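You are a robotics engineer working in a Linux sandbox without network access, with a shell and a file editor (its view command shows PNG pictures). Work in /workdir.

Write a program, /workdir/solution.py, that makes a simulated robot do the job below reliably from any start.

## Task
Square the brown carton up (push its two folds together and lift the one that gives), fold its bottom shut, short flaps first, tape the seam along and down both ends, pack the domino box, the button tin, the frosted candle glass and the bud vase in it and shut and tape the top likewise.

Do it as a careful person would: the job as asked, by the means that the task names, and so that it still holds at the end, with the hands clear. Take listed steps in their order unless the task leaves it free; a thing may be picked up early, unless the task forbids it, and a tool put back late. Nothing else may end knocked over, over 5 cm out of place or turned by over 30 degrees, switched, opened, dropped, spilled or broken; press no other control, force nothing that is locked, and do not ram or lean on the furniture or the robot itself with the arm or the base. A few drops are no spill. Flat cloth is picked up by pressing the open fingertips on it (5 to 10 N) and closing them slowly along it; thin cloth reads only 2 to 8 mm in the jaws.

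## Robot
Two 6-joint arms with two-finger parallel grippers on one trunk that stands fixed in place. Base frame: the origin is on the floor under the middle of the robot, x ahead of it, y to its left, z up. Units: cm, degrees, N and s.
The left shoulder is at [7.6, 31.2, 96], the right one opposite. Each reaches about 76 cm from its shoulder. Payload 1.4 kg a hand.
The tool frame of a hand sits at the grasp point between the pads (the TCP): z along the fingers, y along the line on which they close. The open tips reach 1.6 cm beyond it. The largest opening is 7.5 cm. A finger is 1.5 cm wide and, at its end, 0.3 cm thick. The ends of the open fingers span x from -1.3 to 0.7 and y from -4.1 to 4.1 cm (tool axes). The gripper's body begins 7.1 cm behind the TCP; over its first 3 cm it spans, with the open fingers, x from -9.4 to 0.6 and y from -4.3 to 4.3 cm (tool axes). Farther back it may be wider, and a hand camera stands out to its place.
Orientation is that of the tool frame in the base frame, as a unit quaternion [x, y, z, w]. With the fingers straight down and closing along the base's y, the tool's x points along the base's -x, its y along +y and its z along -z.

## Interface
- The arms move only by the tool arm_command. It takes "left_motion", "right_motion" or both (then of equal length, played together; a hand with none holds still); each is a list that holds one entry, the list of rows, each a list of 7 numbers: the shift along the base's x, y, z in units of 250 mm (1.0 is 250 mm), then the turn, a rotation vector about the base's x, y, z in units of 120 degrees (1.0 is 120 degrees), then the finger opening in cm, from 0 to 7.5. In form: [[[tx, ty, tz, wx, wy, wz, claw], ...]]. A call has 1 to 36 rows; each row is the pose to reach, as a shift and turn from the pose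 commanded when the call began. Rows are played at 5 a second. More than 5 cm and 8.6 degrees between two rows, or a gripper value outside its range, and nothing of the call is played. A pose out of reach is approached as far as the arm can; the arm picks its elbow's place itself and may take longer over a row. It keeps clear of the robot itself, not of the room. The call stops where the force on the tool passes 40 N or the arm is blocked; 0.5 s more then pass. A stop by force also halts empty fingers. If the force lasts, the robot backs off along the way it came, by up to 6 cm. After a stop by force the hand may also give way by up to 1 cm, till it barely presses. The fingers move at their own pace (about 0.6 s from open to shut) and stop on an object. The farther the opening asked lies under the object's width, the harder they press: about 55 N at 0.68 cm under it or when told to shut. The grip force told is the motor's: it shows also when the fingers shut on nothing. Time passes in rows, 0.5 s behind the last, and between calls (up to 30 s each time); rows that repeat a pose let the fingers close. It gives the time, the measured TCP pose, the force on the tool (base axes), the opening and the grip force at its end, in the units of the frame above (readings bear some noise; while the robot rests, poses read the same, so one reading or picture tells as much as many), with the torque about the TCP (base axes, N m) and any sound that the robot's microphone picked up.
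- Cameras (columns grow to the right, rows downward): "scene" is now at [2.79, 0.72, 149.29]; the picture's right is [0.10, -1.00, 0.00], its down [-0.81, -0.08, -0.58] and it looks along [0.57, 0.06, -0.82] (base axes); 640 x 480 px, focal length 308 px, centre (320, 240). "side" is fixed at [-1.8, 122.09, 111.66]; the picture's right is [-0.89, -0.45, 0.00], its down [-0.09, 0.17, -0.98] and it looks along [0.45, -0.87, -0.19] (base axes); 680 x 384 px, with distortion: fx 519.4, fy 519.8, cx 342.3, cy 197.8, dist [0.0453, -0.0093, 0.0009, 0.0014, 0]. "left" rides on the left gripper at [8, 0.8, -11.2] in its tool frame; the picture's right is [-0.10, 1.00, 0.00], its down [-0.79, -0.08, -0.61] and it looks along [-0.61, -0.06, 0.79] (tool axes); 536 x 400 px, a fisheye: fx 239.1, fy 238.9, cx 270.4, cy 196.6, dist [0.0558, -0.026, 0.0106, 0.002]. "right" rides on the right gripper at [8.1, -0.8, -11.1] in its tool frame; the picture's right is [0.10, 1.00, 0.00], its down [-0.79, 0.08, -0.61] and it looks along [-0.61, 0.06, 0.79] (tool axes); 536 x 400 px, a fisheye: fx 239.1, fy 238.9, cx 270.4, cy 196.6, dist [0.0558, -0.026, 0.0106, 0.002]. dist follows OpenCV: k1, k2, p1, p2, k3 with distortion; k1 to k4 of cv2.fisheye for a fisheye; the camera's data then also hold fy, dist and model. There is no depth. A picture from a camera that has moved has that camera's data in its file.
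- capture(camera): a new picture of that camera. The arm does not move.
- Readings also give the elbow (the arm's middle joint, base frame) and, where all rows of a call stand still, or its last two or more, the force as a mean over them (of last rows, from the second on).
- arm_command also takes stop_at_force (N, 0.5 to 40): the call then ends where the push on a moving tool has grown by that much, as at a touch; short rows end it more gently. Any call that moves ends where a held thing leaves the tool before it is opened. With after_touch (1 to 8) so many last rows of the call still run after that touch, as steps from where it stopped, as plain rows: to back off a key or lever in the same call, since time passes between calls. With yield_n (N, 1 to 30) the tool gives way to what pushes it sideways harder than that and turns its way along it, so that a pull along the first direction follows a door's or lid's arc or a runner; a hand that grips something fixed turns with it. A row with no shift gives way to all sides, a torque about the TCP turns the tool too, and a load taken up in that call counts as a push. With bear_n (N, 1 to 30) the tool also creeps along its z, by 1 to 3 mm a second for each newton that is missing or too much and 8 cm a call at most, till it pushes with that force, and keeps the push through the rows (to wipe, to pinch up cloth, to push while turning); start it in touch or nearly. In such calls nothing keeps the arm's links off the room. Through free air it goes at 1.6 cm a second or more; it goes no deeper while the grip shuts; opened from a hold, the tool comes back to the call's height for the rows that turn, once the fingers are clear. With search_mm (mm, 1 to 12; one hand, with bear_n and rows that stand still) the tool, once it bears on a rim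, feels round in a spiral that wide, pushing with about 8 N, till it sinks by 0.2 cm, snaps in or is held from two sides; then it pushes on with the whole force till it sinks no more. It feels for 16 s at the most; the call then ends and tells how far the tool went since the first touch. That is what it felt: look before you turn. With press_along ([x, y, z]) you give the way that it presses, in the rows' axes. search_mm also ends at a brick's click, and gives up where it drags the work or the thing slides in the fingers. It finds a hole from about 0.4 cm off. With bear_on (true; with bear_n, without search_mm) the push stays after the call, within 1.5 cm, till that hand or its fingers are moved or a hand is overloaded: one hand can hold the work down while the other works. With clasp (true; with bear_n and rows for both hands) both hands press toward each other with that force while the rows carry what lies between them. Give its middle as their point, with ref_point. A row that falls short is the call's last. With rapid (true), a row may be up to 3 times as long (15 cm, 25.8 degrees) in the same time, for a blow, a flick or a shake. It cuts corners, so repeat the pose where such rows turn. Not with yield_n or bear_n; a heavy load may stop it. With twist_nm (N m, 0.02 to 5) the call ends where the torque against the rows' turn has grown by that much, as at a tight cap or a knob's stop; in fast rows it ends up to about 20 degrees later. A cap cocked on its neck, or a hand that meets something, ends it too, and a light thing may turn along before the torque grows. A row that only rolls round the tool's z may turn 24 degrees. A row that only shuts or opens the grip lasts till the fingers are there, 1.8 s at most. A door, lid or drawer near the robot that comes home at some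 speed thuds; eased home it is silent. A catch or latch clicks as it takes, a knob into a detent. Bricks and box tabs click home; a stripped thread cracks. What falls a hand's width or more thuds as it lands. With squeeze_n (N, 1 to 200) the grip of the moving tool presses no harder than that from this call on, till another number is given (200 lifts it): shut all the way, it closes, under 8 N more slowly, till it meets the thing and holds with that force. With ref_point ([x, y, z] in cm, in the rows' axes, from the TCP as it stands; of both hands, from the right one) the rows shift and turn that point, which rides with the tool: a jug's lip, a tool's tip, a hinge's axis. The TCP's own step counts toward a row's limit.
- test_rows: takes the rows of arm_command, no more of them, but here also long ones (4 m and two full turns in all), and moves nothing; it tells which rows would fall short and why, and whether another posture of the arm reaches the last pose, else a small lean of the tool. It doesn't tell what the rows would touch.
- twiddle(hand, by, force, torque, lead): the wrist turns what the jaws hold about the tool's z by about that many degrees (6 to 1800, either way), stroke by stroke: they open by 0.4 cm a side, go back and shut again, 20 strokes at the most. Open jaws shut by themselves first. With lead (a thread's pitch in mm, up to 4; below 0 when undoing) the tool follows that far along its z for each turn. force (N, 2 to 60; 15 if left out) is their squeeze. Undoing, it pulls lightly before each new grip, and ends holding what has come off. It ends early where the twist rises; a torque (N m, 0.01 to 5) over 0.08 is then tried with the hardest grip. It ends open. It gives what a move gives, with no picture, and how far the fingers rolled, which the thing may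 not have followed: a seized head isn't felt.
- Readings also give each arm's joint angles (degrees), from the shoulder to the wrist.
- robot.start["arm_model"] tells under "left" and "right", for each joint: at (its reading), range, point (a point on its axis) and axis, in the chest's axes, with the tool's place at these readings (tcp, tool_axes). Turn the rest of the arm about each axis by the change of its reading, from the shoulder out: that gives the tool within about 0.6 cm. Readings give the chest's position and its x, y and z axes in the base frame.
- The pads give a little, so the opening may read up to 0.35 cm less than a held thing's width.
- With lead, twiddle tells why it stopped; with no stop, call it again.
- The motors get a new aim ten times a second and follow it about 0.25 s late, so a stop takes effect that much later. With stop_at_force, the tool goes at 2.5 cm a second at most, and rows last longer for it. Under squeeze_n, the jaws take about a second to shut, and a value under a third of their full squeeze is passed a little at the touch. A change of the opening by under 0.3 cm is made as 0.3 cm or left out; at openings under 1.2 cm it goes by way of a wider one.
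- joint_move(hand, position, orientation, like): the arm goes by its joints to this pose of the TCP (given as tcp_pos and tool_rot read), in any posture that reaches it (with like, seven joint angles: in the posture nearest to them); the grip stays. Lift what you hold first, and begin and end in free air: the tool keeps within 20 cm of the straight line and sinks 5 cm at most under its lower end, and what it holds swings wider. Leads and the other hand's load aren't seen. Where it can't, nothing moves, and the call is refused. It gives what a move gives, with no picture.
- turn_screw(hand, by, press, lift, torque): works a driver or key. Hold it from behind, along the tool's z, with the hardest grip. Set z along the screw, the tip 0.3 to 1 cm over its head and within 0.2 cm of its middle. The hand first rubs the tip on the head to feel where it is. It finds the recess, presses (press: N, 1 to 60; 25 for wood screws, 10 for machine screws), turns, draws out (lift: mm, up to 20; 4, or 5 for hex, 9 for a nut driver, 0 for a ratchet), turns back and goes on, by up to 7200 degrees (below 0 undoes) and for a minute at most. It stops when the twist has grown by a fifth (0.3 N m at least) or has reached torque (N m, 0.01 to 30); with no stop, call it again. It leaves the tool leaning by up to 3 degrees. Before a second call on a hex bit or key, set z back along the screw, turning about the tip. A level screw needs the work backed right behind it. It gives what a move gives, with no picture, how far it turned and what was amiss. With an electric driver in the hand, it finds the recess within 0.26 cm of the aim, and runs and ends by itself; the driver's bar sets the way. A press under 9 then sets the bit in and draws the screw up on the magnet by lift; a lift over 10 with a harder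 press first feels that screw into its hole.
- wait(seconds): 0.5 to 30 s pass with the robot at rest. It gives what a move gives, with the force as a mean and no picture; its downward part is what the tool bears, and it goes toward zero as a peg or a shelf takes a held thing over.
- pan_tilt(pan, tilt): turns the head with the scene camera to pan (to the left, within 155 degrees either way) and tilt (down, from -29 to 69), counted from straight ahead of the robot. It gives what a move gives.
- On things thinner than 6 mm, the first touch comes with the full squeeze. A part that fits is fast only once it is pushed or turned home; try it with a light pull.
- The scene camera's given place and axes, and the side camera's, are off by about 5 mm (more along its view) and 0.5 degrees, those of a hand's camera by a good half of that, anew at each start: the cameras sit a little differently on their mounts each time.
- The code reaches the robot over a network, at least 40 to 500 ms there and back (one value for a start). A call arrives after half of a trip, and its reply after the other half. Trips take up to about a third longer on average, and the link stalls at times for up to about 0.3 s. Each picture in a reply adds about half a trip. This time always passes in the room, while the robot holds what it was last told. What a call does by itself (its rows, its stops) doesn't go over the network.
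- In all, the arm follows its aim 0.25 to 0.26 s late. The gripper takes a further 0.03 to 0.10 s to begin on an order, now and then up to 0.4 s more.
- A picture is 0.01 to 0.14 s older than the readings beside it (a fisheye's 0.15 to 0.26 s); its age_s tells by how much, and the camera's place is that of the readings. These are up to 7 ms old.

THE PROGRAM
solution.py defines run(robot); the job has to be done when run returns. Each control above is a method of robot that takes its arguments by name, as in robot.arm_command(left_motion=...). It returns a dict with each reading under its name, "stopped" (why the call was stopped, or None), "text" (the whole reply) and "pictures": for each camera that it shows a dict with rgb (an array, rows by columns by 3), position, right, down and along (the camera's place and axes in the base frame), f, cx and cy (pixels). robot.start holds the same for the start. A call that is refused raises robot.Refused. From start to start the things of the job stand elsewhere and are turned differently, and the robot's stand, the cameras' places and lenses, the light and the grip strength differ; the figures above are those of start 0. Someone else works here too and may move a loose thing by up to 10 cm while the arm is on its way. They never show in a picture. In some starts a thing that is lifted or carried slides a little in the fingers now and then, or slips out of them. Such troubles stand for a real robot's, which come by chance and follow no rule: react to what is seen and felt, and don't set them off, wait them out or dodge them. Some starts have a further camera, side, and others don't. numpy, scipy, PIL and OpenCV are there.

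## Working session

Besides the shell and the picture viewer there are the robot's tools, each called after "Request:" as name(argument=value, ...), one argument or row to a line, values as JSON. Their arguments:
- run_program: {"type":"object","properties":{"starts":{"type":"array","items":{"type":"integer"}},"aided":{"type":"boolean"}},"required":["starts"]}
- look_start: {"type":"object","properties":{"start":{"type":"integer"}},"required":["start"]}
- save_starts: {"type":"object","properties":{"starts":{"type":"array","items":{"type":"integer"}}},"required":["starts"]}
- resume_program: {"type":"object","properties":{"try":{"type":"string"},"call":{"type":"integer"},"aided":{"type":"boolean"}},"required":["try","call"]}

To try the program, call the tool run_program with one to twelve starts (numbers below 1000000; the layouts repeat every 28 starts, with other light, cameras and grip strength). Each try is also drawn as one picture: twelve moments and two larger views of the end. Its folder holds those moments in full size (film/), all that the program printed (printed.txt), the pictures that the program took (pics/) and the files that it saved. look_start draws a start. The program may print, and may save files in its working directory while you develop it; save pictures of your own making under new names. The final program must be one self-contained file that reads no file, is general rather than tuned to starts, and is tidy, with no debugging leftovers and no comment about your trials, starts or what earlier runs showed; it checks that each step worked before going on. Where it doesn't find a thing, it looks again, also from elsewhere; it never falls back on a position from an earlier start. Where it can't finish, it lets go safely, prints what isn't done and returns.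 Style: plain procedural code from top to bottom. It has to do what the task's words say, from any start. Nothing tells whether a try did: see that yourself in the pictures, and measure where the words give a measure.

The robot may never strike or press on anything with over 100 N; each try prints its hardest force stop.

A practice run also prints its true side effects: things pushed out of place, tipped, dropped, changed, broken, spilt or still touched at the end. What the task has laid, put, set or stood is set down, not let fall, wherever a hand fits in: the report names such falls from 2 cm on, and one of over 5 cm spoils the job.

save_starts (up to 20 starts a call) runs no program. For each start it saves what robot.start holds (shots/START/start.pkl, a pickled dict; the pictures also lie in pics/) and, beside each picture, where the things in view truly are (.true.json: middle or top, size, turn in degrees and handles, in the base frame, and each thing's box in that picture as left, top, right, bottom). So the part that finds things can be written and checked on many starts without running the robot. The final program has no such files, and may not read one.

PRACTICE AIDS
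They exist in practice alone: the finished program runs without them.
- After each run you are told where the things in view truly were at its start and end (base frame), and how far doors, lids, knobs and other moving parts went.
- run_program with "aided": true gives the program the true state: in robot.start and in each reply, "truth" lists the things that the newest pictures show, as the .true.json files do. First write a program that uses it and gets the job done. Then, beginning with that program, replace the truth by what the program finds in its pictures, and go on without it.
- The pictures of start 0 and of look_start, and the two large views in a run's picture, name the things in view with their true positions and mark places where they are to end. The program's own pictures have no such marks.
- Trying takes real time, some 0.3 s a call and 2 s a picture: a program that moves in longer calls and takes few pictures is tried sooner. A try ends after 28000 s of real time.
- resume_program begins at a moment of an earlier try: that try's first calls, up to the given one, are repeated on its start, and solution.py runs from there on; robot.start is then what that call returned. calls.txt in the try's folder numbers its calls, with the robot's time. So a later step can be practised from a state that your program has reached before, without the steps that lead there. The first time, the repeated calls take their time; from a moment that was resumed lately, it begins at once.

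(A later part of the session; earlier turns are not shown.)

View /workdir/v/a.png

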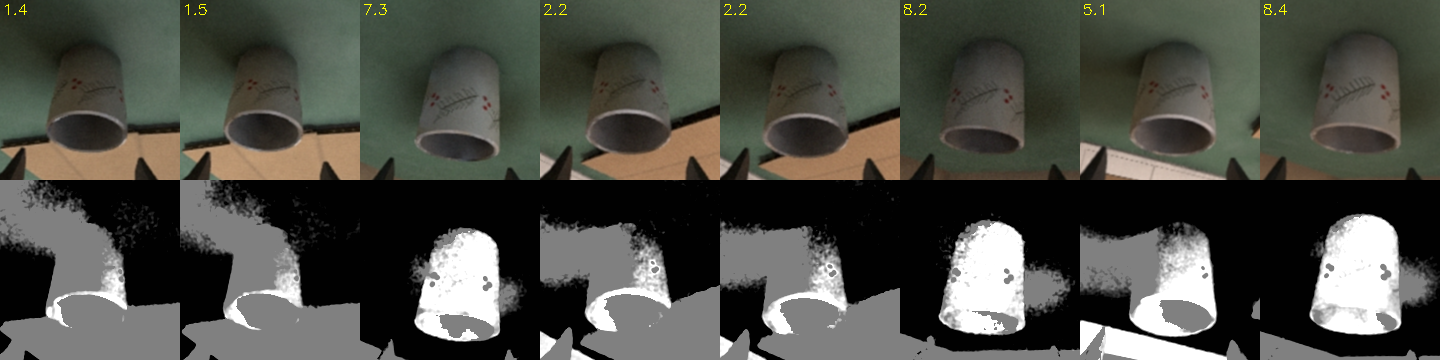

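```bash
cd /workdir && wc -l src/* && cat build.py && cat dev/main.py
```

```text
  179 src/10_kin.py
  147 src/20_motion.py
   41 src/30_world.py
  353 src/32_vision.py
  105 src/35_hands.py
  250 src/40_carton.py
   61 src/42_turn.py
  152 src/45_tape.py
  181 src/50_things.py
  252 src/60_job.py
 1721 total
"""build.py main.py [run call]: solution.py = src + hooks + dev overrides + main; build.py final: src alone."""
import sys, glob, pickle, base64, os
src = ''.join(open(f).read() for f in sorted(glob.glob('/workdir/src/*.py')))
if sys.argv[1] != 'final':
    res = None
    if len(sys.argv) > 2:
        d = '/workdir/runs/' + sys.argv[2]
        d = d if os.path.isdir(d) else sorted(glob.glob(d + '*'))[0]
        f = open(d + '/rec.pkl', 'rb'); hit = None
        while True:
            try: e = pickle.load(f)
            except EOFError: break
            if e['n'] == int(sys.argv[3]): hit = e
        assert hit, 'no such call'
        res = base64.b64encode(pickle.dumps({k: hit[k] for k in ('n', 'aim', 'truth', 'state') if k in hit})).decode()
    src += open('/workdir/dev/hooks.py').read() + '\nRESUME = %r\n' % res + ''.join(open(f).read() for f in os.environ.get('EXTRA', '').split()) + open(sys.argv[1]).read()
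open('/workdir/solution.py', 'w').write(src)
compile(src, 'solution.py', 'exec')


run = guarded(run)
```

```bash
cd /workdir && cat src/10_kin.py src/20_motion.py
```

```text
"""Makes up a flat carton, tapes its bottom, packs four things in it, and shuts and tapes its top.

Lengths are in cm, angles in degrees, forces in N. A pose is (place, axes) or (place, axes, opening).
"""
import itertools

import cv2
import numpy as np
from scipy import ndimage, optimize
from scipy.spatial.transform import Rotation

X, Y, Z = np.eye(3)
TABLE = 74.0
SIDE = {'left': 1.0, 'right': -1.0}
OTHER = {'left': 'right', 'right': 'left'}
DOWN = np.diag([-1.0, 1.0, -1.0])


class Trouble(Exception):
    """A step did not work."""


# ---------------------------------------------------------------- geometry

def vec(*numbers):
    return np.array(numbers, float)


def unit(v):
    return np.asarray(v, float) / np.linalg.norm(v)


def capped(v, length):
    return v * min(1.0, length / max(np.linalg.norm(v), 1e-6))


def sin(angle):
    return np.sin(np.radians(angle))


def cos(angle):
    return np.cos(np.radians(angle))


def bearing(v):
    return np.degrees(np.arctan2(v[1], v[0]))


def wrap(angle, period=360):
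    return (angle + period / 2) % period - period / 2


def turned(v):
    return cv2.Rodrigues(np.radians(v))[0]


def rot(axis, angle):
    return turned(unit(axis) * angle)


def rotvec(R):
    return Rotation.from_matrix(R).as_rotvec(degrees=True)


def frame(z, x):
    """Tool axes with the fingers along z and the camera side as near to x as may be."""
    z = unit(z)
    x = unit(x - z * np.dot(x, z))
    return np.column_stack([x, np.cross(z, x), z])


def leaning(toward, lean):
    """Tool axes with the fingers down, but pointing toward this side by lean; the camera is on the other side."""
    return frame(toward * sin(lean) - Z * cos(lean), -toward)


# ---------------------------------------------------------------- the arms

LOW = vec(-148, -88, 2, -88, 2, -118)
HIGH = vec(173, 118, 175, 88, 178, 118)
STIFFNESS = vec(80, 80, 80, 10, 10, 10)


def joints_for(hand, p, R):
    """The six joint angles of a pose, and the degrees left to the nearest joint's end (below 0: out of reach)."""
    s = SIDE[hand]
    w = p - 16.63 * R[:, 2] - 4.4 * R[:, 0] - vec(6, 30 * s, 96)
    pan = bearing(w)
    A = rot(Z, -pan) @ R
    pitch = bearing((A[2, 2], A[0, 2])) % 360
    lean = np.degrees(np.arcsin(np.clip(A[1, 2], -1, 1)))
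    out, up = np.hypot(w[0], w[1]) - 2 - 7.4 * sin(pitch), w[2] - 7.4 * cos(pitch)
    stretch = (out ** 2 + up ** 2 - 26.4 ** 2 - 25.224 ** 2) / (2 * 26.4 * 25.224)
    bend = np.degrees(np.arccos(np.clip(stretch, -1, 1)))
    shoulder = bearing((up, out)) - bearing((26.4 + 25.224 * cos(bend), 25.224 * sin(bend)))
    elbow = bend + 13.76
    roll = bearing(((rot(Y, pitch) @ rot(X, -lean)).T @ A)[:, 0])
    q = vec(-s * pan, shoulder, elbow, pitch - shoulder - elbow, 90 + s * lean, -s * roll)
    return q, min((q - LOW).min(), (HIGH - q).min(), bend - 10 if stretch < 1 else -10 - 100 * (stretch - 1))


def chain(hand, q):
    """The tool's place and axes at these joint angles, with a point on each joint's axis and that axis."""
    s = SIDE[hand]
    p, R = vec(6, 30 * s, 96), np.eye(3)
    links = (((0, 0, 0), -s * Z, 0), ((2, 0, 0), Y, 0), ((0, 0, 26.4), Y, 90), ((24.5, 0, 6), Y, 90),
             ((0, 0, -7.4), s * X, 90), ((0, 0, 0), s * Z, 0))
    points, axes = [], []
    for (shift, axis, zero), angle in zip(links, q):
        p = p + R @ shift
        points.append(p)
        axes.append(R @ axis)
        R = R @ turned(axis * (angle - zero))
    return p + R @ vec(-4.4, 0, -16.63), R @ DOWN, np.array(points), np.array(axes)


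def room(hand, p, R):
    return joints_for(hand, p, R)[1]


def reachable(hand, p, R, margin=3.0):
    """The tool's axes, turned as little as is needed for the arm to reach p."""
    for _ in range(30):
        if room(hand, p, R) >= margin:
            break
        R = max((rot(axis, d) @ R for axis in (X, Y, Z) for d in (-1.5, 1.5)), key=lambda Q: room(hand, p, Q))
    return R


def bending(hand, q, push, at):
    """How far the soft joints give when a point of the tool pushes with this force."""
    p, R, points, axes = chain(hand, q)
    return np.degrees(np.cross(axes, (p + R @ at - points) / 100) @ push / STIFFNESS)


def loaded(hand, p, R, push, at=(0, 0, 1.3)):
    """The pose to ask for so that the arm rests at p, R while a point of the tool pushes with this force."""
    q = joints_for(hand, p, R)[0]
    return chain(hand, q + bending(hand, q, push, at))[:2]


def tips_at(hand, tip, R, opening, push=(0, 0, 0)):
    """The pose that puts the point between the fingertips at tip, pushing with this force."""
    R = reachable(hand, tip - 1.5 * R[:, 2], R, 5)
    return (*loaded(hand, tip - 1.5 * R[:, 2], R, push), opening)


def hand_balls(hand, p, R, opening):
    """Balls (x, y, z, radius) that fill the fingers, the hand, its camera and the wrist."""
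    balls = []
    for z, back, half in ((1.3, -0.7, 0.2), (0.2, -1.8, 0.35), (-1.2, -3.0, 0.55), (-2.8, -4.4, 0.75),
                          (-4.4, -6.0, 0.95), (-6.0, -8.3, 1.15)):
        for x in np.linspace(0.6 - half, back, int(2 - back / 1.3)):
            balls += [(x, s * (opening / 2 + half), z, half) for s in (1, -1)]
    balls += [(x, y, -8.0, 0.95) for x in np.linspace(-8.6, -0.2, 6) for y in np.linspace(-3.5, 3.5, 5)]
    balls += [(-4.4, 0, z, 3.0) for z in (-11, -13, -15, -17.5)] + [(-8.2, 0, -9.6, 1.5)]
    balls += [(x, 0.6 * SIDE[hand], -11.8, 0.6) for x in (0, 1.5, 3, 4.5, 6)] + [(8.4, 0.8 * SIDE[hand], -11.8, 1.9)]
    balls = np.array(balls)
    balls[:, :3] = p + balls[:, :3] @ R.T
    return balls


def arm_balls(hand, p, R):
    """Balls that fill the wrist motor and the two long links."""
    _, _, points, axes = chain(hand, joints_for(hand, p, R)[0])
    balls = [(*(points[4] + SIDE[hand] * d * axes[4]), 4.0) for d in (0.0, 4.0, 8.0)]
    for a, b in ((3, 2), (2, 1)):
        balls += [(*(points[a] + f * (points[b] - points[a])), 4.5) for f in np.linspace(0, 1, 7)]
    return np.array(balls)


def gap_to_block(balls, middle, axes, half):
    """The least distance from the balls to a block (below 0 inside it)."""
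    d = np.abs((balls[:, :3] - middle) @ axes) - half
    return (np.linalg.norm(np.maximum(d, 0), axis=1) + np.minimum(d.max(1), 0) - balls[:, 3]).min()


def gap_to_trunk(balls):
    return (np.maximum(balls[:, 0] - 16.5, balls[:, 2] - 91.5) - balls[:, 3]).min()


# ---------------------------------------------------------------- moving

LINK = {}       # the robot and its last reply
AIM = {}        # for each hand: the pose that is wanted
SENT = {}       # the pose that was commanded for it
HEADING = {}    # the way that each joint last went, from -1 to 1
LOAD = {}       # the weight in the hand, and its place in the tool's axes
TAKEN = {}      # the pose at which the hand took that weight up
EMPTY = (0.0, np.zeros(3))


def begin(robot):
    LINK.update(robot=robot, reply=robot.start)
    for hand in SIDE:
        AIM[hand] = (*pose(hand), float(np.clip(opening(hand), 0, 7.5)))
        SENT[hand] = pose(hand)
        HEADING[hand], LOAD[hand] = np.zeros(6), EMPTY


def call(name, **arguments):
    robot = LINK['robot']
    try:
        reply = getattr(robot, name)(**arguments)
    except robot.Refused as refusal:
        raise Trouble(f'the robot refused: {refusal}')
    if 'left_tcp_pos' in reply:
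        LINK['reply'] = reply
    return reply


def pose(hand):
    reply = LINK['reply']
    return vec(*reply[hand + '_tcp_pos']), Rotation.from_quat(reply[hand + '_tool_rot']).as_matrix()


def fingertips(hand):
    p, R = pose(hand)
    return p + 1.5 * R[:, 2]


def opening(hand):
    return LINK['reply'][hand + '_gripper_width']


def between(a, b, f):
    return a[0] + f * (b[0] - a[0]), turned(f * rotvec(b[1] @ a[1].T)) @ a[1]


def rows_apart(a, b, shift, turn):
    return max(np.linalg.norm(b[0] - a[0]) / shift, np.linalg.norm(rotvec(b[1] @ a[1].T)) / turn)


def lead(hand, before, after):
    """The command that takes the hand to a pose: each joint is sent ahead by what friction and load keep it back."""
    q = joints_for(hand, *after[:2])[0]
    way = HEADING[hand] = np.clip(HEADING[hand] + (q - joints_for(hand, *before[:2])[0]) / 0.3, -1, 1)
    reach = np.linalg.norm(after[0][:2] - 10 * after[1][:2, 2] - vec(6, 30 * SIDE[hand]))
    lag = vec(0.25, 0.026 * reach, 0.6 if way[2] > 0 else 0.95, 1.2, 0.75, 0.75)
    q = q + way * lag + bending(hand, q, LOAD[hand][0] * Z, LOAD[hand][1])
    return (*chain(hand, np.clip(q, LOW + 0.5, HIGH - 0.5))[:2], after[2])


def send(hand):
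    """Commands a hand's pose outright. Rows count from the commanded pose, and one that falls short shifts it."""
    call('joint_move', hand=hand, position=SENT[hand][0].tolist(), like=LINK['reply'][hand + '_joint angles'],
         orientation=Rotation.from_matrix(SENT[hand][1]).as_quat().tolist())


def halt(hands, stopped):
    """After a call that ended early: makes the poses at which the hands stand their commanded ones, as a stop does."""
    for hand in hands:
        SENT[hand], AIM[hand], HEADING[hand] = pose(hand), (*pose(hand), AIM[hand][2]), np.zeros(6)
    for hand in () if stopped else hands:
        send(hand)


def move(left=None, right=None, speed=20.0, turn=38.0, **how):
    """Takes one or both hands through their poses, in step with each other. Gives the sounds heard meanwhile."""
    ways = {hand: way if isinstance(way, list) else [way] for hand, way in (('left', left), ('right', right)) if way}
    track = {hand: [] for hand in ways}
    for k in range(max(map(len, ways.values()))):
        start = dict(AIM)
        goal = {hand: way[min(k, len(way) - 1)] for hand, way in ways.items()}
        count = int(max(rows_apart(start[hand], goal[hand], speed / 5, turn / 5) for hand in ways) + 0.999) or 1
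        for f in np.arange(1, count + 1) / count:
            step = {}
            for hand in ways:
                p, R = between(start[hand], goal[hand], f)
                before, AIM[hand] = AIM[hand], (p, reachable(hand, p, R), goal[hand][2])
                step[hand] = (track[hand][-1] if track[hand] else SENT[hand], lead(hand, before, AIM[hand]))
            parts = int(max(rows_apart(*pair, 4.9, 8.5) for pair in step.values())) + 1
            for hand, (a, b) in step.items():
                track[hand] += [(*between(a, b, part / parts), b[2]) for part in range(1, parts + 1)]
    sounds = ''
    for first in range(0, len(next(iter(track.values()))), 36):
        rows = {hand + '_motion': [[[*((p - SENT[hand][0]) / 25).tolist(), *(rotvec(R @ SENT[hand][1].T) / 120).tolist(),
                                     float(g)] for p, R, g in track[hand][first:first + 36]]] for hand in ways}
        reply = call('arm_command', **rows, **how)
        sounds += str(reply.get('heard', ''))
        if reply['stopped'] or 'out of reach' in reply['text']:
            halt(ways, reply['stopped'])
            raise Trouble(reply['stopped'] or 'a pose was out of reach')
        SENT.update({hand: track[hand][first:first + 36][-1][:2] for hand in ways})
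    return sounds


def swing(hand, goal):
    """Poses that take the hand to the goal by turning all joints evenly, without sagging on the way."""
    start = AIM[hand]
    q0, q1 = (joints_for(hand, *end[:2])[0] for end in (start, goal))
    count = int(np.abs(q1 - q0).max() / 12) + 1
    way = []
    for f in np.arange(1, count + 1) / count:
        p, R = chain(hand, q0 + f * (q1 - q0))[:2]
        way.append((vec(*p[:2], max(p[2], start[0][2] + f * (goal[0][2] - start[0][2]))), R, goal[2]))
    return way


def grip(hand, width, force=30):
    """Opens or shuts the fingers where they are, and tells how wide they stand."""
    move(**{hand: [(*AIM[hand][:2], width)] * 2}, squeeze_n=force)
    return opening(hand)


def rest(*hands):
    """Takes the hands out to the sides, where they hide little."""
    move(**{hand: swing(hand, (vec(30, 42 * SIDE[hand], 106), leaning(X, 20), 7.5)) for hand in hands}, speed=24)
    for hand in hands:
        if rows_apart(pose(hand), AIM[hand], 0.8, 2.2) > 1:
            send(hand)


def shifted(hand, by, width=None):
    p, R, g = AIM[hand]
    return p + by, R, g if width is None else width


def felt(hand, at=(0, 0, 1.3)):
    """The force with which a point of the tool pushes, from how far the joints stand off their aim."""
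    p, R = pose(hand)
    q = joints_for(hand, p, R)[0]
    _, _, points, axes = chain(hand, q)
    torque = STIFFNESS * np.radians(joints_for(hand, *AIM[hand][:2])[0] - q)
    trust = vec(1, 1, 1, 4, 6, 6)
    return np.linalg.lstsq(np.cross(axes, (p + R @ at - points) / 100) * trust[:, None], torque * trust, rcond=None)[0]
```

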